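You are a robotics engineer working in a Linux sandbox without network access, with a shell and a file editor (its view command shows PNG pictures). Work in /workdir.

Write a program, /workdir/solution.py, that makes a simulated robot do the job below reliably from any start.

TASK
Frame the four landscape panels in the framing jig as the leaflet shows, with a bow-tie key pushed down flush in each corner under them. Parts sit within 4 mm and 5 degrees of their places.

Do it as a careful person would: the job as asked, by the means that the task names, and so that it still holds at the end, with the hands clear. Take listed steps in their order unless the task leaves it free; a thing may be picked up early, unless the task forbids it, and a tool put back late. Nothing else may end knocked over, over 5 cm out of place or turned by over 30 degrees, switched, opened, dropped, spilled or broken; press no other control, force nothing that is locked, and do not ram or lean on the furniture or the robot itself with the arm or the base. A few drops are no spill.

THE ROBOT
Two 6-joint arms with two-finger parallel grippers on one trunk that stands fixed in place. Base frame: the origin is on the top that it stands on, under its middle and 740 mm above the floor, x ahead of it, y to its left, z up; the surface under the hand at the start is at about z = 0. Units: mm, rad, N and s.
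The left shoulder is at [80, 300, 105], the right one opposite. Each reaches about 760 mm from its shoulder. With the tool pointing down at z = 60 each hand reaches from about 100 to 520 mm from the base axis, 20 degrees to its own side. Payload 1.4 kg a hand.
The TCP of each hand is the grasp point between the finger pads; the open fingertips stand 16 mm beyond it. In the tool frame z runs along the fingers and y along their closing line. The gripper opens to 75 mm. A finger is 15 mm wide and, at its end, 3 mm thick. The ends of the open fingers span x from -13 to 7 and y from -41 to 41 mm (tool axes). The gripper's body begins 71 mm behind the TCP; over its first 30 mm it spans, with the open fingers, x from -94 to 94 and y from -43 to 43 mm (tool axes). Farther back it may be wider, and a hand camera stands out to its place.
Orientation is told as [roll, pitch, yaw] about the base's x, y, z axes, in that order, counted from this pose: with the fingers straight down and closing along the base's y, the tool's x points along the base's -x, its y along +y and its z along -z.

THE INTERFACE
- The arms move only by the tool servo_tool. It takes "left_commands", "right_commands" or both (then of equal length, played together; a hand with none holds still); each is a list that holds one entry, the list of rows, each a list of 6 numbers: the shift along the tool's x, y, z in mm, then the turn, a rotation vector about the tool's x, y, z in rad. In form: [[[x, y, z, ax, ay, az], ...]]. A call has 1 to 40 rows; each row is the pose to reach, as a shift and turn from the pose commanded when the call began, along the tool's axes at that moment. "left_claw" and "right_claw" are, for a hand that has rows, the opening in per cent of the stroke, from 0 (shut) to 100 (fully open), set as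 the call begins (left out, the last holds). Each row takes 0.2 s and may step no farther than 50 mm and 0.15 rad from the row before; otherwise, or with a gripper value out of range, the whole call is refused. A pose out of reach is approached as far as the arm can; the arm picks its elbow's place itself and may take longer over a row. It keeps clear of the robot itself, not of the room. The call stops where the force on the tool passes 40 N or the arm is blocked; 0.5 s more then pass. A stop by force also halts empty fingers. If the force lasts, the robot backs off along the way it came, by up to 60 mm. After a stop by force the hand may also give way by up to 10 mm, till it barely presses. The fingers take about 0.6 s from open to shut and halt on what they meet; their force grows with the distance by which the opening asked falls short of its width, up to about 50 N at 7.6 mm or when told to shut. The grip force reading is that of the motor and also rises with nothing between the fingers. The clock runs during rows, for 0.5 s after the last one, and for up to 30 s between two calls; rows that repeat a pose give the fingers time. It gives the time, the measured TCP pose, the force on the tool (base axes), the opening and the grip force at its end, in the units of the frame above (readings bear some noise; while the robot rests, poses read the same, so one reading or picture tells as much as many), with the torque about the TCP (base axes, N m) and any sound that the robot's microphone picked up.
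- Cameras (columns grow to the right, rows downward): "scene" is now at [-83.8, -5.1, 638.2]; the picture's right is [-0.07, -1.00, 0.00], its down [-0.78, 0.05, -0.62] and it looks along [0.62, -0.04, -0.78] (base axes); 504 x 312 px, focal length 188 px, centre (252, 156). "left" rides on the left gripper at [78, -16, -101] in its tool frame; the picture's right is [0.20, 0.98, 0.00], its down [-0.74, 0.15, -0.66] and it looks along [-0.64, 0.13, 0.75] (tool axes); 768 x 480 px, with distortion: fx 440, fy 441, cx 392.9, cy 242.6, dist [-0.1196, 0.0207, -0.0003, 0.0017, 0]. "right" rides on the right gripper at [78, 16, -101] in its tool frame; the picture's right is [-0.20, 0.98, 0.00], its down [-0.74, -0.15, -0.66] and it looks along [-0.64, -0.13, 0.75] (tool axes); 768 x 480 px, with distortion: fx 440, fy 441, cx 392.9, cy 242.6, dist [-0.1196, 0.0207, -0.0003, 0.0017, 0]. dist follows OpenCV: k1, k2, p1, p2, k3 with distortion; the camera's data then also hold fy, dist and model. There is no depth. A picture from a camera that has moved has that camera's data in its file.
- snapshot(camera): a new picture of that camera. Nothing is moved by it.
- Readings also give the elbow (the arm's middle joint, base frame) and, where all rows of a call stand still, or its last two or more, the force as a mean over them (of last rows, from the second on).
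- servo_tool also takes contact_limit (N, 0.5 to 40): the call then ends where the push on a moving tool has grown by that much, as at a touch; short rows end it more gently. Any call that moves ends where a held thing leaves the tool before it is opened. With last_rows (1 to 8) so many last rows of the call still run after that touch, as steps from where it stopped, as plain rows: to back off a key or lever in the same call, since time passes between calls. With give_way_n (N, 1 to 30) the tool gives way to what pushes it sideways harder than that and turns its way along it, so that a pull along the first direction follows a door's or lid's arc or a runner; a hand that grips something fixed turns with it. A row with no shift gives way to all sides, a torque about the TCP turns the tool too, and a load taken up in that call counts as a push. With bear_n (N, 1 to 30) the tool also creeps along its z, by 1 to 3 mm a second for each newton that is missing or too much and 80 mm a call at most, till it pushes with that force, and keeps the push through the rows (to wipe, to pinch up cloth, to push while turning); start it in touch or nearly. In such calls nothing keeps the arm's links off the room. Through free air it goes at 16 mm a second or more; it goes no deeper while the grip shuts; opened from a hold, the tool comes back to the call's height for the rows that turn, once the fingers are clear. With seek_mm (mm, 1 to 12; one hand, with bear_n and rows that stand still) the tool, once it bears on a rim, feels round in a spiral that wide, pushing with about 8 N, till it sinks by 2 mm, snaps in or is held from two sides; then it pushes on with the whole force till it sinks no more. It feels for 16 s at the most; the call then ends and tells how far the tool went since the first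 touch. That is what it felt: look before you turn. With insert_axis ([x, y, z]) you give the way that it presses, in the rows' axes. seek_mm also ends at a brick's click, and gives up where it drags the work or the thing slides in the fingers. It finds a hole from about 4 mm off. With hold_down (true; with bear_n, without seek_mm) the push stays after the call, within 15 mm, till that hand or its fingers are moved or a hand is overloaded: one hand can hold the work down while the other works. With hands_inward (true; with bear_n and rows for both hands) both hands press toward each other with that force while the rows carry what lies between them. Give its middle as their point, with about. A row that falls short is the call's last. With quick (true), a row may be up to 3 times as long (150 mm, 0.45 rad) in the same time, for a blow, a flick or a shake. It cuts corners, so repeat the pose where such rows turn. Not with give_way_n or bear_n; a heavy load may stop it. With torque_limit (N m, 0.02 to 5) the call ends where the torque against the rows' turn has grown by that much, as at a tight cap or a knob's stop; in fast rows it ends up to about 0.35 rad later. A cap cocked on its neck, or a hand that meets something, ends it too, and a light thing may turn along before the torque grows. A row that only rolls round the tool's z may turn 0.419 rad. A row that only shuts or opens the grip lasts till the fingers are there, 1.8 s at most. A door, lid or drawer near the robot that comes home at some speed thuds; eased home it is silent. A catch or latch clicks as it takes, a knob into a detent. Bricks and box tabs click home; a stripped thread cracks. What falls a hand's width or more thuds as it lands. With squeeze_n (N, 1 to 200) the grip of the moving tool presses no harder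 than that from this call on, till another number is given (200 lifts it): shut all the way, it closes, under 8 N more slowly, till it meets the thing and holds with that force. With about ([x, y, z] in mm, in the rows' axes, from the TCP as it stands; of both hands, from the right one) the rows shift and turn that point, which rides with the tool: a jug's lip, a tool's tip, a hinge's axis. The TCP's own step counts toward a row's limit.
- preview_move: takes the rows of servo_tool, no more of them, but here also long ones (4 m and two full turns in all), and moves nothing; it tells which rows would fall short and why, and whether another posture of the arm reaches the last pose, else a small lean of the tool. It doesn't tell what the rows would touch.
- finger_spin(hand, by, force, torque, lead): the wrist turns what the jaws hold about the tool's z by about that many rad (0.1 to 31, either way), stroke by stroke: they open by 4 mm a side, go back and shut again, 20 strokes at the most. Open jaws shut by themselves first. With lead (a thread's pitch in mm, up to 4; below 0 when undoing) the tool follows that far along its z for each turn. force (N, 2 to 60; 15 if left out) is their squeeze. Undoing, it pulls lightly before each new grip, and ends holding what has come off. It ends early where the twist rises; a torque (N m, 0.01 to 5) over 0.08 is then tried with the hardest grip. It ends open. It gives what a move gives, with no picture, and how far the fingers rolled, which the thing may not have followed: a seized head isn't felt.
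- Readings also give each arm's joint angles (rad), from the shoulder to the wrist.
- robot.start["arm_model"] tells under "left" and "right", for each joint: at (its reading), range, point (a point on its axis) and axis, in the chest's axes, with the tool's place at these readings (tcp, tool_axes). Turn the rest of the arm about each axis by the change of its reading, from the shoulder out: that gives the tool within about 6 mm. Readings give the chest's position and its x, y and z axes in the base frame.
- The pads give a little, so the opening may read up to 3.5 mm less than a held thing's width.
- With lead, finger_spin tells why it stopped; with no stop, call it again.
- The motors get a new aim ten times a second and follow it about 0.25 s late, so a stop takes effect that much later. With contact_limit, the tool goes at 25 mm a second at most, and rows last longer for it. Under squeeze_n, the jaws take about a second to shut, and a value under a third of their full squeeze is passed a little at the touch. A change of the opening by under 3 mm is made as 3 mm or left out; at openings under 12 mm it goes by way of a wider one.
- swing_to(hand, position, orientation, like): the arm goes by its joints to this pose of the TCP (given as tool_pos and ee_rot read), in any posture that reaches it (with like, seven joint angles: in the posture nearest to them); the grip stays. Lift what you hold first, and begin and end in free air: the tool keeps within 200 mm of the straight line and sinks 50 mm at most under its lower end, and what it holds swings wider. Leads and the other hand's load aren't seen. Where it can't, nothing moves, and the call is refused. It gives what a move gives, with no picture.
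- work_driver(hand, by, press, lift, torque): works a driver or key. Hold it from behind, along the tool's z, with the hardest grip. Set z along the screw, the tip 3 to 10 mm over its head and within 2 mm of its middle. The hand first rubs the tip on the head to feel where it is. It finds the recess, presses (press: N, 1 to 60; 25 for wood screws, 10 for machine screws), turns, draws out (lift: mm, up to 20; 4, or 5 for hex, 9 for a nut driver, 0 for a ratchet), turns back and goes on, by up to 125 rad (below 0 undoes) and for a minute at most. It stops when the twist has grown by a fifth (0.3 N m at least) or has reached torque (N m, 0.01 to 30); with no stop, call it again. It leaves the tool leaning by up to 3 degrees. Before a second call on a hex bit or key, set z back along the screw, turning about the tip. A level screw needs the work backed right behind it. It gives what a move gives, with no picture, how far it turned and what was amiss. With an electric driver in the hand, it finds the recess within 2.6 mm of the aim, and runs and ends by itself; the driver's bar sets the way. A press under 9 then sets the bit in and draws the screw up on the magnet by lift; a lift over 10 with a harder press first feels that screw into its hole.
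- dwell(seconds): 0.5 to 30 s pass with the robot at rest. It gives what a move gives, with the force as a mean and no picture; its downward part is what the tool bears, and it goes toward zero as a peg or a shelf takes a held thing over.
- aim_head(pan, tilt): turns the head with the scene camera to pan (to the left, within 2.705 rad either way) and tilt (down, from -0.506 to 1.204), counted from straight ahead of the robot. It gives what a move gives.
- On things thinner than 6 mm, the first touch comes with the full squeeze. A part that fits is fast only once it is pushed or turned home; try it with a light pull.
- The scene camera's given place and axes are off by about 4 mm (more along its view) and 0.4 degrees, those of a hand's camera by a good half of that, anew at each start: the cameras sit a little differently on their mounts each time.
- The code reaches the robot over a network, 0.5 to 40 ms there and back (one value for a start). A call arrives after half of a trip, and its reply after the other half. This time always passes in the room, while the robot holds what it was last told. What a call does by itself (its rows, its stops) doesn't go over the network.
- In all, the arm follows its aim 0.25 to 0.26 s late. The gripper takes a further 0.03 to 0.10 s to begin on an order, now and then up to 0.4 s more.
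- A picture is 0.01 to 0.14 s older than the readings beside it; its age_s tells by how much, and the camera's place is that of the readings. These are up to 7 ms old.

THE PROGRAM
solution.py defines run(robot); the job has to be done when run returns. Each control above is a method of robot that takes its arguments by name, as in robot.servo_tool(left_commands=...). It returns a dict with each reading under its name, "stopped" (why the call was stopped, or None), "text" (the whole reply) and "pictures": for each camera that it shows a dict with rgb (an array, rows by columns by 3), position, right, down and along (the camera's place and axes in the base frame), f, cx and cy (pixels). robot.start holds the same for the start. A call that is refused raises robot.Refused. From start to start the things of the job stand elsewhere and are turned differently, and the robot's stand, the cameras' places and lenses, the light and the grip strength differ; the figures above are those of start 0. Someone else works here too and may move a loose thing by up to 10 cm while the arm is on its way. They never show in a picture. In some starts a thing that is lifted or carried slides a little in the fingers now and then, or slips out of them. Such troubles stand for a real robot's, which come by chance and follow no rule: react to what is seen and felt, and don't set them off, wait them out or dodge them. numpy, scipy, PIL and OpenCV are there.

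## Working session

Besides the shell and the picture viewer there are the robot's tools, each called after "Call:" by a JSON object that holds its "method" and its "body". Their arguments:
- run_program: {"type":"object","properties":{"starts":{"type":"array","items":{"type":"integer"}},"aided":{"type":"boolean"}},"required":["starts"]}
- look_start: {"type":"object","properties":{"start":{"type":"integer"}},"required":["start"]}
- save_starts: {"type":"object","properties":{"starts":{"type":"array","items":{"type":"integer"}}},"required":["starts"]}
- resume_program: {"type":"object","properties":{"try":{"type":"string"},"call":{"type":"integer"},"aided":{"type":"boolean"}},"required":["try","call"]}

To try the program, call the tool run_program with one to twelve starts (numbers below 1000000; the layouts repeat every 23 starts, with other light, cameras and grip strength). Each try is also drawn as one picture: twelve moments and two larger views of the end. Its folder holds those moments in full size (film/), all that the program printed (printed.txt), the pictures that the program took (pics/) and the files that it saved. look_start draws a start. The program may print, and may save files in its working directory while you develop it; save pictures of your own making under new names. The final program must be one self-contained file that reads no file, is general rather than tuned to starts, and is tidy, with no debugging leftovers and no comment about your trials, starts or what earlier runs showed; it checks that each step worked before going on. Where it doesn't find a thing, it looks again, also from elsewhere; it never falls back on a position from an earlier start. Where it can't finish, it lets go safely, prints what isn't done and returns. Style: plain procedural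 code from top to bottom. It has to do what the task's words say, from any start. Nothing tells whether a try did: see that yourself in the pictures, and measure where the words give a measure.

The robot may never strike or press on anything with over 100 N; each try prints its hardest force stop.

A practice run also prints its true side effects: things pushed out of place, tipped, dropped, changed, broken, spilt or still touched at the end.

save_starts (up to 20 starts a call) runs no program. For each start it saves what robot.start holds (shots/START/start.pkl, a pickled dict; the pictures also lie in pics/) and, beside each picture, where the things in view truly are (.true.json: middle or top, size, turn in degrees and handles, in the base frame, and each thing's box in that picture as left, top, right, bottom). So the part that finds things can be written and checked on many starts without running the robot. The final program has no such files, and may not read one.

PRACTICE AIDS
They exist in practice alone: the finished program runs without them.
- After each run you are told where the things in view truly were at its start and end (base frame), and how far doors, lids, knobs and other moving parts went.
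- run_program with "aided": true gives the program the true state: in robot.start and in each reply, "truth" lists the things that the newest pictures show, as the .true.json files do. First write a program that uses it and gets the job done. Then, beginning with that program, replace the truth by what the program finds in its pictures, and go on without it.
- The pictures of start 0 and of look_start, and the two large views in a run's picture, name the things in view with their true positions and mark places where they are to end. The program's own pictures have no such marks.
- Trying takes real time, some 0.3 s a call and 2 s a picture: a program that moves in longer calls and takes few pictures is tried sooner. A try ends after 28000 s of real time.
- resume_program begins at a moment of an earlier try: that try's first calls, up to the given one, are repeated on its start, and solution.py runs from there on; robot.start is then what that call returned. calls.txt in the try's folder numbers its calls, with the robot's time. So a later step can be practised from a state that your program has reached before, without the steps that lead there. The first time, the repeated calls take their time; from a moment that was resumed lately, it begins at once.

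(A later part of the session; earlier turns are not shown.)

View /workdir/pics/m1.png

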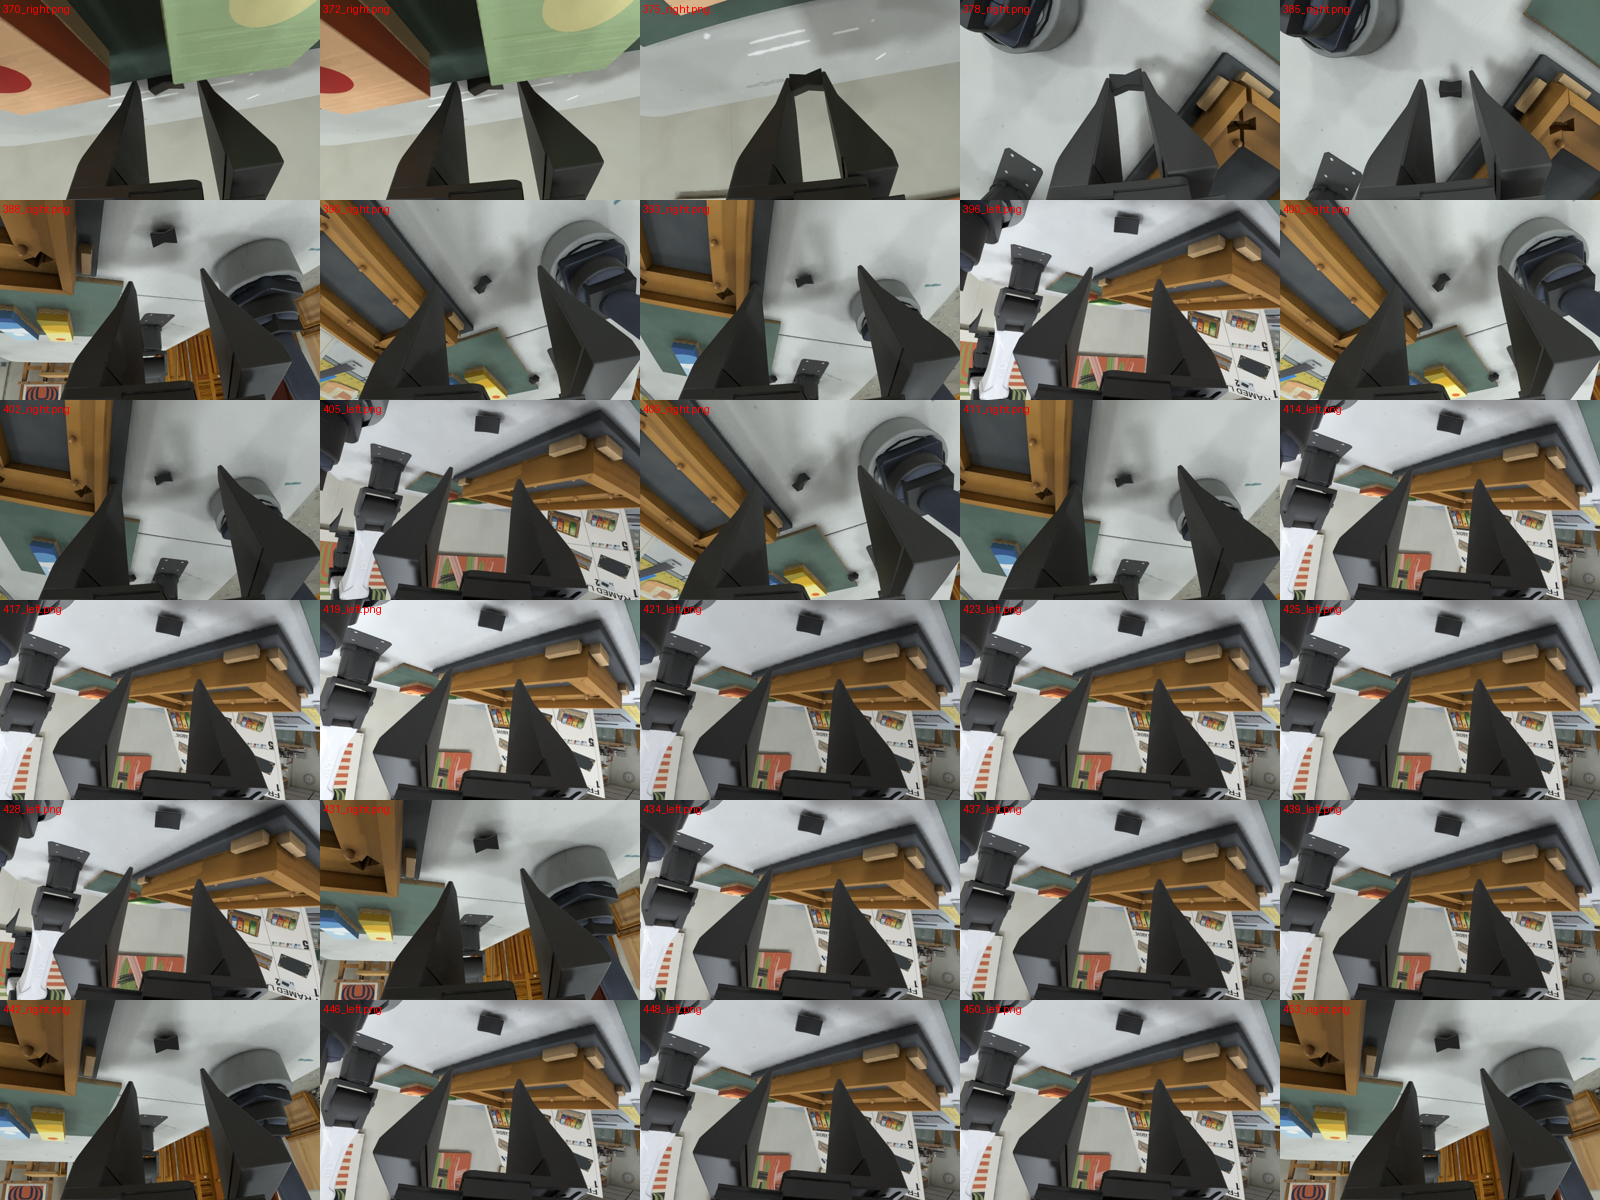

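```bash
cd /workdir && sed -n '/^def key_poses/,$p' src/s6_find.py
```

```text
def key_poses(view, frame):
    """How a key that shows at this spot can lie: flat on any face, or leaning over the edge of a board."""
    eye, middle, corners = view['pose'][:3, 3], apply(frame, KEY_TOP / 2 * UP), SHAPES['key']['corners'] - KEY_TOP / 2 * UP

    def along_ray(height):
        return eye + (middle - eye) * (height - eye[2]) / (middle[2] - eye[2])
    leans, trials = [np.zeros(3)], []
    for board in resting('board'):
        local = apply(inverse(board['pose']), along_ray(12.5))[:2]
        beyond = abs(local) - board['shape']['corners'].max(0)[:2]
        if -5 < beyond.max() < 15:
            outward = board['pose'][:3, beyond.argmax()] * np.sign(local[beyond.argmax()])
            leans += [np.cross(UP, outward) * angle for angle in (0.45, 0.72)]
    floors = np.unique(floor_at(np.array([along_ray(height) for height in range(4, 70, 4)])))
    for lean, face, yaw in itertools.product(leans, np.pi / 2 * np.eye(3)[[2, 0, 1]], np.arange(12) * np.pi / 12):
        rotation = turn(lean) @ turn(UP * yaw) @ turn(face)
        for floor in [0] if lean.any() else floors:
            centre = along_ray(floor - (corners @ rotation.T)[:, 2].min())
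            under, near = floor_at(centre + np.r_[0.7 * corners, 0.4 * corners] @ rotation.T).reshape(2, -1).max(1)
            if (not face[1] if lean.any() else under < floor + 1 and near > floor - 1):
                trials.append((int(lean.any()), pose(centre, rotation) @ pose(-KEY_TOP / 2 * UP)))
    return trials or [(0, frame)]


def examine(view, kind, frame, lean, reaches=(6, 4, 3, 3, 2, 2)):
    """The part as it best fits the picture about this pose, level or free to lean, with the merit of that fit."""
    size, thing = np.ptp(SHAPES[kind]['corners'], axis=0), dict(kind=kind, shape=SHAPES[kind], pose=frame)
    give = np.r_[4, 4, 0.5 + lean * min(size.max() / 12, 5), [(0.003, 3 / size.min())[lean]] * 2, max(4 / size.max(), 0.04)]
    fit_alone(view, thing, give, resting() * (kind not in SUPPORTS), reaches)
    match, share = match_of(view, thing) if kind not in SUPPORTS else np.ravel(colour_match(view, thing['shape'], thing['pose'], np.zeros((1, 3))))
    fit = 1.7 * thing['agreement'] ** 1.5 if kind == 'key' else 0.4 + (thing['agreement'] + thing['weakest']) / 2
    return dict(thing, share=share, merit=match * np.sqrt(min(share + 0.3, 1)) * fit * (1 - 0.1 * lean))


def best_of(fits):
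    return max(fits, key=lambda fit: fit['merit'])


def convincing(fit):
    return fit['agreement'] > 0.8 and fit['weakest'] > 0.7


def examine_key(view, frame):
    """The top of a key can be as light as what it lies on, so its poses are ranked by their edges too."""
    shape, shifts, ranked = SHAPES['key'], grid(6, 1.5), []
    for lean, trial in key_poses(view, frame):
        points, directions = edge_points(view, apply(trial, shape['edges']), placed_planes(shape, trial))
        _, along, across, _ = edge_frames(view, points, directions)
        merit = clarity(view, project(view, points + shifts[:, None])[0], 1.7 * along, 1.7 * across).sum(1) / (len(points) + 5)
        best = merit.argmax()
        merit = merit[best] + colour_match(view, shape, trial, shifts[best:best + 1])[0][0] / 2
        ranked.append((merit - 0.03 * lean, lean, moved(trial, shifts[best])))
    return best_of(examine(view, 'key', trial, lean) for _, lean, trial in sorted(ranked, key=lambda entry: -entry[0])[:6])


def examine_fallen(view, kind, frame):
    """A rail or a panel that has fallen may lean or lie on other things, and a rail may lie on its side."""
    shape, rail = SHAPES[kind], kind in RAIL_HALF
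    axis, middle = np.eye(3)[int(not rail)], shape['corners'].max(0) * UP / 2

    def varied(frame, roll=0.0, slope=0.0, lift=0.0, along=0.0):
        ray = apply(frame, middle) - view['pose'][:3, 3]
        frame = frame @ moved(np.eye(4), along * axis, roll * axis, middle)
        return moved(frame, ray * lift / ray[2], slope * np.cross(UP, frame[:3, :3] @ axis), apply(frame, middle))

    def fitted(frame, span):
        frame = scan(view, shape, frame, span, span / 150)[0]
        corners = apply(frame, shape['corners'])
        return examine(view, kind, varied(frame, lift=max((floor_at(corners) - corners[:, 2]).max(), 0)), 1, (10, 8, 6, 4, 3, 3, 2, 2, 2))
    turns = itertools.product((0, np.pi), (0, 0.3, -0.3, 1.2, 1.57)) if rail else [(0, 0), (0, 0.35), (0, -0.35)]
    fits = [fitted(varied(frame @ level(0, 0, 0, flip), roll, lift=lift), 36) for flip, roll in turns for lift in (6, 26, 46)]
    steps, followed = np.diag([0.2, 0.12, 14, 25]), []
    while len(followed) < 7 and not convincing(best_of(fits)):
        start = best_of(fit for fit in fits if all(abs(change(fit['pose'], other) / [5, 5, 5, 0.08, 0.08, 0.08]).max() > 1 for other in followed))
        followed.append(start['pose'])
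        fits += [fitted(varied(start['pose'], *step), 12) for step in np.r_[steps, -steps]]
    return best_of(fits)


def upright(kind, frame):
    """A key is alike either way up; this is the pose with its top upward."""
    if kind == 'key' and frame[2, 2] < 0:
        return frame @ pose([0, 0, KEY_TOP], turn([np.pi, 0, 0]))
    return frame


def candidates(view, kinds, closely):
    """Kinds and poses worth examining. What looks like one kind of rail may be the other, or lie the other way round."""
    found = sorted(((kind,) + entry for kind in kinds for entry in search(view, kind, 480 if closely else 2000)), key=lambda entry: -entry[2])
    if kinds[0] not in RAIL_HALF:
        return found[:12 if kinds[0] == 'key' else 4 if closely else 7]
    seeds, chosen = [], []
    for kind, frame, match in found:
        if match > 0.35 and len(seeds) < 5 and all(distance(frame, seed) > 65 for seed in seeds):
            seeds.append(frame)
            variants = [(other,) + scan(view, SHAPES[other], frame @ level(along, 0, 0, flip), 24, 0.08)
                        for other, flip in itertools.product(kinds, (0, np.pi))
                        for along in {end * (RAIL_HALF[kind] - RAIL_HALF[other]) for end in (1, -1)}]
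            chosen += sorted(variants, key=lambda entry: -entry[2])[:3]
    return chosen


def adopt(view, kinds, closely):
    """Adds the parts of these kinds that the picture shows and that are not known yet."""
    rest, found, spots = dict(view), [], []
    for thing in resting('key') if kinds[0] == 'key' else resting():
        if thing['kind'] != 'board':
            cover(rest, solids_of(thing)[thing['kind'] == 'jig' and not missing('board'):], 1)
    for kind, frame, _ in candidates(rest, kinds, closely):
        found.append(examine_key(rest, frame) if kind == 'key' else examine(rest, kind, frame, 0, (6, 4, 3, 3, 2, 2) if closely else (3, 2, 2, 1.5)))
    for fit in sorted(found, key=lambda fit: -fit['merit']) if closely and kinds[0] != 'key' else []:
        if missing(fit['kind']) and fit['merit'] > 0.15 and len(spots) < 3 and all(distance(fit['pose'], spot) > 90 for spot in spots):
            spots.append(fit['pose'])
            found += [examine_fallen(view, fit['kind'], fit['pose'])] if not convincing(fit) else []
    for fit in sorted(found, key=lambda fit: -fit['merit']):
        kind, frame = fit['kind'], fit['pose']
        body = apply(frame, SHAPES[kind]['inside'])
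        overlap = max([(gap_to(placed_planes(other['shape'], other['pose']), body) < 2).mean() for other in resting()
                       if (other['kind'] == 'board') == (kind == 'board')] + [0])
        share = match_of(rest, fit)[1] if kind == 'key' else fit['share']
        if fit['merit'] < LEAST_MERIT.get(kind, 0.5) or overlap > 0.25 or share < (0.6 if closely else 0.2):
            continue
        if not missing(kind):
            weakest = min(resting(kind), key=lambda other: other['merit'] + other['placed'])
            if kind != 'key' or weakest['placed'] or weakest['merit'] > fit['merit'] - 0.05:
                continue
            forget(weakest)
        tilt = 0.0005 if kind in SUPPORTS else 0.15 if kind == 'key' and abs(frame[2, :3]).max() < 0.99 else 0.04
        spread, height = 7 if closely else 15, 0.05 if kind in SUPPORTS else 1.0 if kind == 'key' else 2.5
        thing = add_thing(kind, upright(kind, frame), [spread, spread, height, tilt, tilt, 0.1 if kind == 'key' else 0.04])
        thing.update(merit=fit['merit'], seen=closely)
        cover(rest, solids_of(thing), 1)


def take_stock(view, closely):
    """Adds whatever the picture shows of the parts that are not known."""
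    for kinds in [('jig',)] + [(kind,) for kind in PANEL_ORDER] + [tuple(RAIL_HALF), ('board',), ('key',)]:
        doubtful = kinds[0] == 'key' and any(key['merit'] < 0.45 for key in resting('key'))
        if (doubtful or any(map(missing, kinds))) and (kinds[0] not in SUPPORTS if closely else kinds[0] != 'key'):
            adopt(view, kinds, closely)


def head_view(robot, pan=-0.17, tilt=1.02):
    for hand in SIDE:
        if not ARMS[hand]['parked']:
            park(robot, hand)
    note_reading(robot.aim_head(pan=pan, tilt=tilt))
    return scene_view(robot.snapshot(camera='scene')['pictures']['scene'])


def survey(robot, *direction):
    """Finds the larger parts with the head camera."""
    take_stock(head_view(robot, *direction), False)


def refit(view, board):
    """Looks farther off, and at right angles too, for a board that is not where it was believed to be."""
    rest = dict(view)
    cover(rest, solids_of(jig()), 3)
    frames = [scan(rest, board['shape'], board['pose'] @ level(0, 0, 0, yaw), 60, 0.2)[0] for yaw in (0, np.pi / 2)]
    fit = best_of(examine(rest, 'board', frame, 0) for frame in frames)
    if fit['merit'] > 0.2 and min(fit['agreement'], fit['weakest']) > 0.6:
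        put(board, level(*fit['pose'][:2, 3], 0, yaw_of(fit['pose'])), [10, 10, 0.05, 0.0005, 0.0005, 0.04])


def review(view):
    """Forgets the parts that should show in this picture and do not, and finds those that are not known."""
    for thing in resting():
        near = np.linalg.norm(middle_of(thing) - view['pose'][:3, 3]) < 400
        if thing['kind'] not in SUPPORTS and not thing['seen'] and not thing['placed'] and near and match_of(view, thing)[1] > 0.7:
            forget(thing)
    for board in resting('board'):
        if not board['seen'] and match_of(view, board)[1] > 0.15:
            refit(view, board)
    take_stock(view, True)


def inspect(robot, hand, point, farthest=340, aside=0.0):
    tool = vantage(hand, point, farthest, aside)
    if tool is not None:
        travel(robot, hand, tool, 75)
        review(look(robot, hand))


def framework_motion(view):
    """The shift and twist at which the jig and what is seated in it fit the picture best; none unless that is clearly better."""
    centre, parts = jig()['pose'][:3, 3], [thing for thing in framework() if thing['kind'] != 'key']

    def best(shifts, twists):
        merits = np.array([np.mean([colour_match(view, thing['shape'], moved(thing['pose'], twist=twist * UP, about=centre), shifts)[0]
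                                    for thing in parts], axis=0) for twist in twists])
        row, column = np.unravel_index(merits.argmax(), merits.shape)
        return merits[row, column], shifts[column], twists[row]
    _, shift, twist = best(grid(120, 6), np.linspace(-0.5, 0.5, 21))
    merit, shift, twist = best(shift + grid(6, 2), twist + np.linspace(-0.04, 0.04, 5))
    return (shift, twist) if merit > best(grid(12, 2), np.linspace(-0.04, 0.04, 5))[0] + 0.05 else (np.zeros(3), 0.0)


def follow_jig(robot):
    """Looks anew for a jig that may have been moved, first with the head camera and then from close by."""
    centre = jig()['pose'][:3, 3]
    shift, twist = framework_motion(head_view(robot))
    for thing in framework():
        thing['pose'] = moved(thing['pose'], shift, twist * UP, centre)
    loosen_framework(10)
    for hand in SIDE:
        loosen_arm(hand)
    STATE.update(unseen=0, surveyed=False)
    try:
        for hand, offset in itertools.product(SIDE, (0, -110)):
            if ARMS[hand]['held'] is None:
                inspect(robot, hand, jig()['pose'][:2, 3] + [offset, 0], 300)
    finally:
        STATE.update(unseen=0, surveyed=True)
```

```bash
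cd /workdir && sed -n '/^def put(/,$p' src/s3_world.py | head -330; cat dev/d2.py | head -70; cat src/dbg.py | head -120
```

```text
def put(thing, frame, doubt):
    """Believes the thing to be at this pose, this surely, whatever was believed before."""
    slot, covariance = thing['slot'], STATE['covariance']
    covariance[slot], covariance[:, slot] = 0, 0
    covariance[slot, slot] = np.square(doubt)
    thing['pose'] = frame


def loosen(thing, doubt):
    STATE['covariance'][thing['slot'], thing['slot']] += np.square(doubt)


def loosen_arm(hand):
    slot = ARMS[hand]['slot']
    STATE['covariance'][slot, slot] += (ARM_DOUBT / 2) ** 2


def forget(thing):
    THINGS[:] = [other for other in THINGS if other is not thing]


def resting(*kinds):
    held = [arm['held'] for arm in ARMS.values()]
    return [thing for thing in THINGS if (not kinds or thing['kind'] in kinds) and all(thing is not other for other in held)]


def jig():
    return resting('jig')[0]


def framework():
    """The jig and what is seated in it."""
    return [thing for thing in THINGS if thing['placed'] or thing['kind'] == 'jig']


def loosen_framework(doubt):
    """Allows that the jig has been shifted and turned with all that is seated in it."""
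    rows = np.zeros((len(STATE['covariance']), 3))
    for thing in framework():
        lever = np.cross(UP, thing['pose'][:3, 3] - jig()['pose'][:3, 3])
        rows[thing['slot'][[0, 1, 5]]] = np.array([[1, 0, lever[0] / 250], [0, 1, lever[1] / 250], [0, 0, 1 / 250]])
    STATE['covariance'] += doubt ** 2 * rows @ rows.T


def solids_of(thing):
    return [apply(thing['pose'], solid) for solid in thing['shape']['solids']]


def middle_of(thing):
    corners = thing['shape']['corners']
    return apply(thing['pose'], (corners.min(0) + corners.max(0)) / 2)


def top_of(thing):
    return (thing['shape']['corners'] @ thing['pose'][2, :3]).max() + thing['pose'][2, 3]


def floor_at(points):
    """The height of the table under each point, or of the board, plate, panel or ledge that lies level there."""
    heights = np.zeros(len(points))
    for thing in resting(*DECKS):
        over = (abs(apply(inverse(thing['pose']), points)[:, :2]) < DECKS[thing['kind']][:2]).all(1) & (tilt_of(thing['pose']) < 0.1)
        heights = np.maximum(heights, over * (thing['pose'][2, 3] + DECKS[thing['kind']][2]))
    return heights


def robot_solids(own=None):
    """Rough blocks around the post and the arms; of a camera's own arm only the base."""
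    def link(a, b, radius):
        ball = radius * scatter(box(1, 1, -1, 1), 40)
        ball *= radius / np.linalg.norm(ball, axis=1, keepdims=True)
        return [np.r_[ball + a + (b - a) * i / 4, ball + a + (b - a) * (i + 1) / 4] for i in range(4)]
    solids = link(np.array([0.0, 0, 10]), np.array([-10.0, 0, 60]), 60) + link(np.array([-10.0, 0, 60]), np.array([-110.0, 0, 330]), 42)
    for hand, arm in ARMS.items():
        tool, points, _ = chain(hand, arm['joints'])
        solids += [box(46, 110, 0, 12) + arm_base(hand)] + link(points[0], points[1], 54)
        if hand != own:
            neck = apply(tool, [0, 0, -90])
            solids += link(points[1], points[2], 36) + link(points[2], points[3], 48) + link(points[3], points[4], 45)
            solids += link(points[4], neck, 45) + link(apply(tool, [-70, 0, -90]), apply(tool, [85, 0, -105]), 45)
            solids += [apply(tool, solid) for solid in finger_solids(arm['width'])]
    return solids


def white_for(camera, picture):
    """The camera's colour cast is taken once, from a picture that shows much of the table."""
    return STATE['white'].setdefault(camera, white_of(picture['rgb']))


def scene_view(picture):
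    view = make_view(picture, given_pose(picture), white_of(picture['rgb']))
    cover(view, robot_solids(), 1)
    return view


def calibrate_mount(robot, hand):
    """Finds where the camera sits on the hand from the outline of the open fingers."""
    picture = robot.snapshot(camera=hand)['pictures'][hand]
    solids = finger_solids(ARMS[hand]['width'])
    edges = [(piece[i], piece[i + 4]) for piece in solids[:2] + solids[3:5] for i in (1, 3)]
    edges += [(piece[0], piece[i]) for piece in solids[::3] for i in (1, 3)]
    fingers = dict(shape=dict(planes=planes_of(solids), edges=np.array(edges)), pose=np.eye(4))
    view = make_view(picture, camera_mount(hand), white_for(hand, picture))
    view['open'][385:] = False
    dark = STATE['white'][hand].mean() * 0.42
    outline = dict(view, image=view['image'].max(2, keepdims=True).clip(dark, 1.4 * dark))
    doubt = np.diag(np.r_[4, 4, 4, 0.004, 0.004, 0.004, np.zeros(6)] ** 2)
    fit_edges(outline, [fingers], [camera_mount(hand), np.eye(4)], doubt, reaches=(30, 22, 15, 10, 6, 4))
    view['pose'] = outline['pose']
    fit_edges(view, [fingers], [camera_mount(hand), np.eye(4)], doubt, reaches=(4, 3, 2, 2))
    ARMS[hand]['mount'] = view['pose']
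    return fingers['agreement'] > 0.6


def hand_view(robot, hand):
    """A new picture with the robot masked out. A held part is measured in the hand, then masked too."""
    arm = ARMS[hand]
    picture = robot.snapshot(camera=hand)['pictures'][hand]
    view = make_view(picture, arm['mount'], white_for(hand, picture))
    view['open'][400:] = False
    cover(view, finger_solids(arm['width']), 3)
    if arm['held'] is not None:
        measure_grip(view, arm['held'])
        cover(view, [apply(arm['held']['grip'], solid) for solid in arm['held']['shape']['solids']], 3)
    view['pose'] = tool_of(hand) @ arm['mount']
    cover(view, robot_solids(hand), 3)
    return view


def measure_grip(view, thing):
    """Updates the pose of a held part in the tool frame. It can only slide and swing between the pads.

    A key is too small for the picture to tell its distance or its swing."""
    give, best = np.diag(np.r_[np.zeros(6), 1.0, 0.5, 1.0, 0.02, 0.04, 0.015] ** 2), None
    if thing['kind'] == 'key':
        ray = unit((thing['grip'][:3, 3] - view['pose'][:3, 3]) * [1, 0, 1])
        give[6:9, 6:9] -= np.outer(ray, ray)
        give[9:, 9:] /= 100
    for slide, sink in ((0, 0), (3, 0), (-3, 0), (0, 3), (-3, 4), (3, 4)):
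        trial = dict(thing, pose=moved(thing['grip'], [slide, 0, sink]))
        fit_edges(dict(view), [trial], [view['pose'], thing['grip']], give)
        if best is None or trial['support'] > 1.15 * best['support']:
            best = trial
        if best['agreement'] > 0.7:
            break
    thing['agreement'] = best['agreement']
    if best['agreement'] > 0.35:
        thing['grip'] = best['pose']


def match_of(view, thing):
    match, share = colour_match(view, thing['shape'], thing['pose'], np.zeros((1, 3)), screens_for(thing, resting()))
    return match[0], share[0]


def anchored(thing):
    """The jig, once it is known, and what is seated in it do not go anywhere."""
    return thing['placed'] or thing['kind'] == 'jig' and STATE['surveyed']


def fits_well(view, thing):
    colour = match_of(view, thing)[0]
    agreement, weakest = (0.55, 0.3) if anchored(thing) else (0.48, 0.38) if thing['kind'] == 'key' and colour > 0.3 else (0.55, 0.55)
    return thing['agreement'] > agreement and thing['weakest'] > weakest and colour > 0.12


def update(view, hand, wanted=()):
    """Fits the camera and all things in sight to one picture and folds the result into the beliefs."""
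    arm, things = ARMS[hand], resting()
    tool, points, axes = chain(hand, arm['joints'] + arm['errors'][:6])
    expected = moved(tool, arm['errors'][6:]) @ arm['mount']
    for thing in things:
        thing['seen'] = False
        loosen(thing, DRIFT * (0.03 if thing['kind'] == 'jig' else 0.12 if thing['placed'] else 0.4))
    before = {id(thing): thing['pose'] for thing in things}
    camera_rows = np.zeros((6, len(STATE['covariance'])))
    camera_rows[:, arm['slot']] = np.c_[np.c_[np.cross(axes, expected[:3, 3] - points), axes].T, np.eye(6, 3)]
    sighted = [thing for thing in things if match_of(view, thing)[1] > 0.12
               and (np.linalg.norm(middle_of(thing) - view['pose'][:3, 3]) < 420 or thing['kind'] in SUPPORTS)]
    for attempt in range(5):
        if not sighted:
            return
        rows = np.vstack([camera_rows] + [np.eye(camera_rows.shape[1])[thing['slot']] for thing in sighted])
        prior = rows @ STATE['covariance'] @ rows.T
        prior[:6, :6] += np.diag(PLAY ** 2)
        for i, thing in enumerate(sighted):
            blur = KEY_SIZE_DOUBT * (thing['pose'][:3, 3] - expected[:3, 3]) * (thing['kind'] == 'key')
            prior[6 * i + 6:6 * i + 9, 6 * i + 6:6 * i + 9] += np.outer(blur, blur)
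        if attempt == 0:
            for i, thing in enumerate(sighted):
                line_up(view, thing, prior[np.ix_(*[np.r_[:6, 6 * i + 6:6 * i + 12]] * 2)], any(thing is other for other in wanted))
        priors = [expected] + [before[id(thing)] for thing in sighted]
        posterior = fit_edges(view, sighted, priors, prior, things)
        slips = [slip_of(view, thing, things, 9 if thing['kind'] == 'key' else 24)
                 if attempt < 2 and thing['weakest'] < 0.8 and not anchored(thing) else np.zeros(3) for thing in sighted]
        for thing, slip in zip(sighted, slips):
            thing['pose'] = moved(thing['pose'], slip)
            loosen(thing, np.r_[slip, 0, 0, np.linalg.norm(slip) / 300] * (0.3 if thing['kind'] == 'jig' else 1))
        if np.any(slips):
            continue
        poor = [thing for thing in sighted if not fits_well(view, thing)]
        if not poor:
            break
        for thing in sighted if attempt == 4 else poor:
            thing['pose'] = before[id(thing)]
        sighted = [thing for thing in sighted if all(thing is not other for other in poor)]
    else:
        return
    frames = [view['pose']] + [thing['pose'] for thing in sighted]
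    gain = STATE['covariance'] @ rows.T @ np.linalg.inv(prior + 1e-10 * np.eye(len(prior)))
    step = gain @ np.concatenate([change(a, b) for a, b in zip(priors, frames)])
    STATE['covariance'] -= gain @ (prior - posterior) @ gain.T
    for thing in things:
        thing['pose'] = moved(before[id(thing)], step[thing['slot'][:3]], step[thing['slot'][3:]])
    for other in ARMS.values():
        other['errors'] += step[other['slot']]
    for thing in sighted:
        thing['seen'] = True
    arm['local'] = np.eye(4)
    arm['local'] = view['pose'] @ inverse(tool_of(hand) @ arm['mount'])


def line_up(view, thing, covariance, wanted):
    """Shifts a thing onto its colours in the picture, unless its place there is known well enough already."""
    lever = thing['pose'][:3, 3] - view['pose'][:3, 3]
    relative = np.c_[-np.eye(6), np.eye(6)]
    relative[:3, 3:6] = np.cross(np.eye(3), lever)
    doubt = np.sqrt(np.diag(relative @ covariance @ relative.T))
    if wanted and not anchored(thing) or doubt[:2].max() > 3:
        span, swing = np.clip(2.5 * doubt[:2].max(), 6, 24), np.clip(2.5 * doubt[5], 0.03, 0.4)
        thing['pose'] = scan(view, thing['shape'], thing['pose'], span, swing, screens_for(thing, resting()))[0]


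def gauge(view, key):
    """The pose of a key that lies flat on one of its faces as this picture alone gives it, its distance told by its size."""
    ray, fits = middle_of(key) - view['pose'][:3, 3], []
    give = np.diag(np.r_[np.zeros(6), 2, 2, 2, 0.01, 0.01, 0.1] ** 2)
    give[6:9, 6:9] += 0.05 ** 2 * np.outer(ray, ray)
    for height in (0, BOARD_TOP, -BOARD_TOP, BOARD_TOP / 2, -BOARD_TOP / 2):
        fits.append(dict(key, pose=moved(key['pose'], ray * height / ray[2])))
        fit_edges(dict(view), fits[-1:], [view['pose'], fits[-1]['pose']], give,
                  [other for other in resting() if other is not key], (5, 4, 3, 2, 2, 2))
    best = max(fits, key=lambda fit: fit['agreement'] - 0.01 * abs(fit['pose'][2, 3] - key['pose'][2, 3]))
    return best['pose'] if best['agreement'] > 0.6 else None


def astray(view):
    """Whether the frame fills much of the picture, yet is not found where it should be."""
    fixed = [thing for thing in resting('jig', *RAIL_HALF) if anchored(thing)]
    return not any(thing['seen'] for thing in fixed) and any(match_of(view, thing)[1] > 0.4 for thing in fixed)


def look(robot, hand, *wanted):
    view = hand_view(robot, hand)
    start = view['pose']
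    update(view, hand, wanted)
    if astray(view):
        loosen_arm(hand)
        view['pose'] = start
        update(view, hand, wanted)
    match, share = match_of(view, jig())
    if any(thing['seen'] for thing in framework() if thing['kind'] != 'key'):
        STATE['unseen'] = 0
    elif share > 0.2:
        STATE['unseen'] += 3 if match < 0.16 else 1
        loosen_framework(1.5)
    return view


def jig_in_doubt():
    return STATE['unseen'] >= 6
import json,sys,glob,os
exec(open('/tmp/core.py').read());exec(open('/workdir/src/dbg.py').read())
def true_things(tr):
    out=[]
    for t in tr:
        k=KIND.get(t['name'].split()[0])
        if k and 'leaflet' not in t['name'] and ('board' in t['name'] or k!='board'):
            T=level(*t['centre'],np.radians(t['yaw']))@pose([0,0,-t['size'][2]/2]);out.append(dict(kind=k,shape=SHAPES[k],pose=T,tilt=t.get('tilt',0)))
    return out
def sheet(ims,out='/workdir/pics/m1.png',cols=3,scale=1.):
    h,w=ims[0].shape[:2];w=int(w*scale);h=int(h*scale)
    W=Image.new('RGB',(w*cols,h*((len(ims)+cols-1)//cols)))
    for i,im in enumerate(ims): W.paste(Image.fromarray(np.ascontiguousarray(im)).resize((w,h),Image.LANCZOS),((i%cols)*w,(i//cols)*h))
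    W.save(out)
def rundir(run): return (glob.glob(f'/workdir/runs/{run}') or glob.glob(f'/workdir/runs/{run}*'))[0]
def load(run):
    d=rundir(run);L=pickle.load(open(d+'/log.pkl','rb'));fs=sorted(f for f in glob.glob(d+'/pics/*.png') if not os.path.basename(f).startswith('000_'))
    fs.sort(key=lambda f:int(os.path.basename(f).split('_')[0]))
    fs=fs[len(fs)-len(L['log']):]
    for e,f in zip(L['log'],fs): e['file']=f
    return {e['n']:e for e in L['log']}
def pic_of(e): return dict(e['pic'],rgb=np.array(Image.open(e['file']).convert('RGB')))
class Fake:
    def __init__(s,e): s.e=e
    def snapshot(s,camera): return dict(pictures={camera:pic_of(s.e)})

# ================================================================ practice hooks
import pickle, time, copy, traceback
np.set_printoptions(precision=2, suppress=True, linewidth=220)
DBG = dict(n=0, t=0.0, truth=None, log=[], lines=[], t0=time.time())
KIND = {'framing': 'jig', 'long': 'long', 'short': 'short', 'bow-tie': 'key', 'moulding': 'board', 'picture': 'board',
        'green': 'green', 'yellow': 'yellow', 'orange': 'orange', 'blue': 'blue'}


def say(*a):
    DBG['lines'].append('%6.1f ' % DBG['t'] + ' '.join(str(x) for x in a))
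    if DBG.get('live'):
        open('dbg.txt', 'a').write(DBG['lines'][-1] + '\n')


def six(d):
    return '[' + ' '.join('%.1f' % v for v in np.asarray(d) * [1, 1, 1, 57.3, 57.3, 57.3]) + ']'


def rel(a, b):
    d = inverse(a) @ b
    return six(np.r_[d[:3, 3], turn_of(d)])


def freeze():
    things = [{k: v for k, v in t.items() if k != 'shape'} for t in THINGS]
    arms = {h: {k: (v if k != 'held' else None if v is None else [t is v for t in THINGS].index(True)) for k, v in a.items()} for h, a in ARMS.items()}
    return copy.deepcopy((things, arms, STATE))


def thaw(state):
    things, arms, st = copy.deepcopy(state)
    THINGS[:] = [dict(t, shape=SHAPES[t['kind']]) for t in things]
    for h, a in arms.items():
        ARMS[h] = dict(a, held=None if a['held'] is None else THINGS[a['held']])
    STATE.clear(); STATE.update(st)


def overlay(view, things, scale=1, colours=None):
    im = np.array(Image.fromarray(view['image'].clip(0, 255).astype(np.uint8)).resize((view['image'].shape[1] * scale, view['image'].shape[0] * scale), Image.BICUBIC))
    v = dict(view, open=np.ones_like(view['open']))
    v['open'][[0, -1]] = False; v['open'][:, [0, -1]] = False
    for i, t in enumerate(things):
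        p, _ = edge_points(v if t.get('inhand') else view, apply(t['pose'], t['shape']['edges']), stack_planes([placed_planes(u['shape'], u['pose']) for u in things]), 0.8)
        u = ((project(view, p)[0] + .5) * scale).astype(int)
        im[u[:, 1].clip(0, im.shape[0] - 1), u[:, 0].clip(0, im.shape[1] - 1)] = (0, 255, 255) if t.get('inhand') else (255, 0, 255) if t.get('seen', True) else (255, 255, 0)
    return im


class Spy:
    def __init__(self, robot):
        self.robot, self.start, self.Refused = robot, robot.start, robot.Refused
        self.calls = 0

    def __getattr__(self, name):
        def call(**kw):
            if name == 'snapshot':
                before = freeze()
            if time.time() - DBG['t0'] > globals().get('LIMIT', 3300):
                raise KeyError('out of real time')
            r = getattr(self.robot, name)(**kw)
            self.calls += 1
            DBG['t'] = r.get('t', DBG['t'])
            if name == 'snapshot':
                DBG['truth'] = r.get('truth')
                DBG['n'] = self.calls
                pic = r['pictures'][kw['camera']]
                DBG['log'].append(dict(n=self.calls, camera=kw['camera'], state=before, pic={k: v for k, v in pic.items() if k != 'rgb'}, truth=r.get('truth')))
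            else:
                odd = [l for l in r['text'].splitlines() if not l.startswith(('t:', 'left_', 'right_', 'chest', 'head', 'truth', 'left joints', 'right joints'))]
                if odd:
                    say('TEXT', self.calls, ' / '.join(odd)[:400])
            DBG['reply'] = r if name != 'snapshot' else DBG.get('reply')
            return r
        return call


def wrap_fn(name, after):
    inner = globals()[name]

    def outer(*a, **k):
        r = inner(*a, **k)
        after(r, *a, **k)
        return r
    globals()[name] = outer


def nearest_place(t):
    places = places_for(t['kind'])
    return min(((jig()['pose'] @ p if t['kind'] != 'key' else seat_of(p)) @ f for p in places for f in ([np.eye(4)] if t['kind'] != 'key' else [np.eye(4), level(0, 0, 0, np.pi)])), key=lambda p: distance(p, t['pose']) + abs(wrap(yaw_of(p) - yaw_of(t['pose']))))


def true_text(t):
    tr = DBG['truth'] or []
    for u in tr:
        if u['name'] == 'framing jig':
            DBG['jig'] = level(*u['centre'][:2], 0, np.radians(u['yaw']))
    same = [u for u in tr if KIND.get(u['name'].split()[0]) == t['kind']]
    if not same or 'jig' not in DBG:
        return ''
    u = min(same, key=lambda u: np.linalg.norm(np.array(u['centre']) - middle_of(t)))
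    J = DBG['jig'] if abs(wrap(yaw_of(DBG['jig']) - yaw_of(jig()['pose']))) < 1 else DBG['jig'] @ level(0, 0, 0, np.pi)
    P = min((J @ p for p in places_for(t['kind'])), key=lambda p: np.linalg.norm(p[:3, 3] - u['centre']))
    d = apply(inverse(P), u['centre']) - [0, 0, u['size'][2] / 2]
    return ' TRUE[%.1f %.1f %.1f t%d y%.0f]' % (*d, u['tilt'], np.degrees(wrap(2 * (np.radians(u['yaw']) - yaw_of(P)))) / 2)


def after_look(view, robot, hand, *wanted):
    arm = ARMS[hand]
    things = resting()
    txt = ' '.join('%s%.2f' % (t['kind'][:2], t['agreement']) for t in things if t.get('seen'))
    tool = tool_of(hand)
    loc = change(inverse(arm['local']) @ tool, tool)
    if arm['held'] is not None:
        t = dict(arm['held'], pose=held_pose(hand), inhand=True)
        things = things + [t]
        txt += ' | held %.2f' % t.get('agreement', -1)
        if distance(nearest_place(t), t['pose']) < 70:
            txt += ' off' + rel(nearest_place(t), t['pose'])
    for t in ([things[-1]] if arm['held'] is not None else wanted):
```

```bash
cd /workdir && ls dev src; sed -n '120,260p' src/dbg.py; cat dev/log.sh; sed -n '/^def find/,/^def seat_rail/p' src/s[678]_*.py | head -80
```

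```text
dev:
all14.sh
bad.py
base0.py
both.sh
c1.py
c2.py
d1.py
d2.py
e20.py
e21.py
e22.py
e30.py
e31.py
e32.py
e40.py
e50.py
e51.py
e60.py
ed.py
ev.py
exp1.py
exp2.py
exp3.py
exp4.py
f1.py
f2.py
fobs.pkl
jigfit.pkl
keyerr.py
keystat.py
kin.py
kin_test.py
log.sh
mj.py
mock.py
mont.py
mv0.py
railfit.pkl
t1.py
t10.py
t11.py
t12.py
t13.py
t14.py
t15.py
t16.py
t17.py
t18.py
t2.py
t20.py
t21.py
t3.py
t30.py
t31.py
t32.py
t33.py
t34.py
t35.py
t36.py
t37.py
t38.py
t39.py
t4.py
t40.py
t41.py
t42.py
t43.py
t44.py
t45.py
t5.py
t50.py
t51.py
t52.py
t53.py
t54.py
t55.py
t56.py
t57.py
t58.py
t59.py
t6.py
t60.py
t61.py
t62.py
t63.py
t64.py
t65.py
t66.py
t67.py
t68.py
t7.py
t70.py
t71.py
t72.py
t73.py
t74.py
t8.py
t80.py
t9.py
trials.py
vis0.py
x_collect.py
x_creep.py
zk.py
zk2.py

src:
dbg.py
s1_geom.py
s2_vis.py
s3_world.py
s4_move.py
s5_plan.py
s6_find.py
s7_hands.py
s8_task.py
    for t in ([things[-1]] if arm['held'] is not None else wanted):
        if distance(nearest_place(t), t['pose']) < 30:
            txt += true_text(t)
    for t in wanted:
        if distance(nearest_place(t), t['pose']) < 12:
            txt += ' | off' + rel(nearest_place(t), t['pose'])
    say('look', DBG['n'], hand[0], 'loc' + six(loc), txt)
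    Image.fromarray(overlay(view, things)[::-1, ::-1]).save('dbg_%03d.jpg' % DBG['n'], quality=90)


def after_survey(r, robot, *a):
    say('survey', DBG['n'], ' '.join('%s(%.0f,%.0f,%.0f)' % (t['kind'][:2], *t['pose'][:2, 3], np.degrees(yaw_of(t['pose']))) for t in THINGS))


def after_plan(p, *a):
    if p:
        g = inverse(p['option']['grip'])
        say('PLAN', p['part']['kind'], p['part']['pose'][:2, 3].round(), p['hand'], 'final' if p['final'] else 'relay', p['goal'][:2, 3].round(), 'pitch %.0f' % np.degrees(np.arccos(-g[2, 2])), 'cost %.1f' % p['cost'], 'open', p['opening'])


def after_pick(r, robot, plan):
    say('picked', 'w', ARMS[plan['hand']]['width'], 'grip err', six(change(inverse(plan['option']['grip']), inverse(plan['part']['grip']))))


def after_ease(r, robot, hand, poses, force=None):
    t = ARMS[hand]['held']
    if t is not None:
        t = dict(t, pose=held_pose(hand))
        say('   ease', rel(nearest_place(t), t['pose']), 'aim', rel(nearest_place(t), poses[-1] @ t['grip']), 'F', np.array(DBG['reply'][hand + '_force']))
    else:
        say('   ease', six(change(poses[-1] @ pose([0, 0, 15]), tool_of(hand) @ pose([0, 0, 15]))), 'F', np.array(DBG['reply'][hand + '_force']))


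def checkpoint(r, robot, kind):
    say('DONE', kind, seated(kind), 'call', robot.calls)
    pickle.dump(freeze(), open('state_%d.pkl' % robot.calls, 'wb'))


def say_print(*a, real=print):
    say('PRINT', *a)
    if a and str(a[0]).startswith(('sim', 'Not', 'The')):
        real(*a)


wrap_fn('ease', after_ease)
wrap_fn('advance', checkpoint)
wrap_fn('look', after_look)
wrap_fn('survey', after_survey)
wrap_fn('plan_move', after_plan)
wrap_fn('pick', after_pick)
wrap_fn('calibrate_mount', lambda r, robot, hand: say('mount', hand, r, six(change(camera_mount(hand), ARMS[hand]['mount']))))
real_run = run


def run(robot):
    import faulthandler
    faulthandler.dump_traceback_later(globals().get('WATCHDOG', 3500), exit=True, file=open('hang.txt', 'w'))
    spy = Spy(robot)
    globals()['print'] = say_print
    DBG['live'] = True
    try:
        (globals().get('experiment') or real_run)(spy)
    except Exception:
        say(' | '.join(l.strip() for l in traceback.format_exc().splitlines() if not l.strip().startswith(('~','^','Trace')))[-420:].replace('File "solution.py", ',''))
        print('The run crashed', DBG['lines'][-1])
    for h, a in ARMS.items():
        say(h, 'errors', np.degrees(a['errors'][:6]), a['errors'][6:])
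    DBG['live'] = False
    pickle.dump(dict(log=DBG['log'], final=freeze()), open('log.pkl', 'wb'))
    open('dbg.txt', 'w').write('\n'.join(DBG['lines']) + '\n')
    faulthandler.cancel_dump_traceback_later()
    print('sim %.0f s, real %.0f s, calls %d' % (DBG['t'], time.time() - DBG['t0'], spy.calls))
#!/bin/bash
# usage: log.sh RUN [from_t] [to_t]
cat /workdir/runs/$1*/dbg.txt | awk -v a=${2:-0} -v b=${3:-99999} '$1>=a && $1<=b' | sed -E 's/loc\[[^]]*\] //; s/(ye|bl|gr|or|bo)[01]\.[0-9]+ ?//g; s/ (ji|lo|sh)[01]\.[0-9]+//g; s/ +/ /g' | cut -c1-${W:-170}
def find(robot, kind):
    """Looks for a lost part where it was last. If none is at hand then, looks with the head camera and all over the table."""
    point, lacking = STATE.pop('lost_at', None), missing(kind)
    if point is not None and lacking:
        near, far = sorted(SIDE, key=lambda hand: np.linalg.norm(point - arm_base(hand)))
        for hand, aside in ((near, 0), (near, 0.7), (near, -0.7), (far, 0)):
            if missing(kind) >= lacking:
                inspect(robot, hand, point, 280, aside)
    if not loose_parts(kind):
        STATE['searches'] += 1
        if kind != 'key':
            survey(robot)
    for hand, spot in LOOKOUTS:
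        if not loose_parts(kind):
            inspect(robot, hand, spot, 340, (-0.6, 0.6, 0)[STATE['searches'] % 3])
    if not loose_parts(kind):
        raise Trouble('no %s part can be found' % kind)


def advance(robot, kind):
    """Makes one move toward seating a part of this kind: to its place, or to where it can be taken better."""
    if jig_in_doubt():
        follow_jig(robot)
    find(robot, kind)
    loose, goals = loose_parts(kind), goals_for(kind)
    loose = [part for part in loose if on_jig(part) and kind != 'key'] or loose
    plan = plan_move(loose, goals) or STATE['daring'] and plan_clearing(loose, goals)
    if not plan:
        STATE['lost_at'], STATE['daring'] = loose[0]['pose'][:3, 3], STATE['daring'] + 1
        forget(loose[0])
        raise Trouble('there is no way to move the %s part as it seems to lie' % kind)
    hand, undo = plan['hand'], inverse(plan['option']['grip'])
    STATE['aim'] = hand, plan['part']['pose'] @ plan['alias'] @ undo
    if not approach(robot, plan):
        return
    pick(robot, plan)
    askew = plan['option'].get('askew', np.eye(4))
    STATE.update(aim=(hand, plan['goal'] @ askew @ undo), daring=0)
    if not plan['final']:
        set_down(robot, hand, plan['goal'], askew)
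        return
    place = min(places_for(kind), key=lambda place: distance(jig()['pose'] @ place, plan['goal']))
    travel(robot, hand, hover_for(hand, tool_for(hand, plan['goal'])))
    check_hold(robot, hand)
    part = (seat_rail if kind in RAIL_HALF else seat_key if kind == 'key' else seat_panel)(robot, hand, place, plan['option'])
    part['placed'], part['place'] = True, place
    rise(robot, hand)
    set_fingers(robot, hand, 75)
    look(robot, hand, part)
    if kind != 'key':
        confirm(robot, hand, part)


def sits_right(part):
    miss = offset_of(part['pose'], part['place'])
    reach = np.ptp(part['shape']['corners'], axis=0).max() / 2
    limit = 1.6 if part['kind'] in RAIL_HALF else 3
    return part['seen'] and abs(miss[:2]).max() < limit and abs(miss[5]) * reach < limit and abs(miss[2]) < 3 and tilt_of(part['pose']) < 0.06


def confirm(robot, hand, part):
    """A part that does not seem to sit right is looked at again from higher up, and counts as loose if it is so."""
    for aside in (0, 0.6):
        tool = vantage(hand, part['pose'][:3, 3], 280, aside)
        if sits_right(part) or tool is None:
            return
        loosen(part, [3, 3, 2, 0.03, 0.03, 0.03])
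        part['placed'] = False
        travel(robot, hand, tool, 75)
        look(robot, hand, part)
        part['placed'] = sits_right(part)


def seated(kind):
    return sum(part['placed'] for part in resting(kind))


def bring(robot, kind):
    """Seats all parts of this kind, trying anew after whatever goes wrong."""
    for _ in range(8 + 6 * COUNTS[kind]):
```

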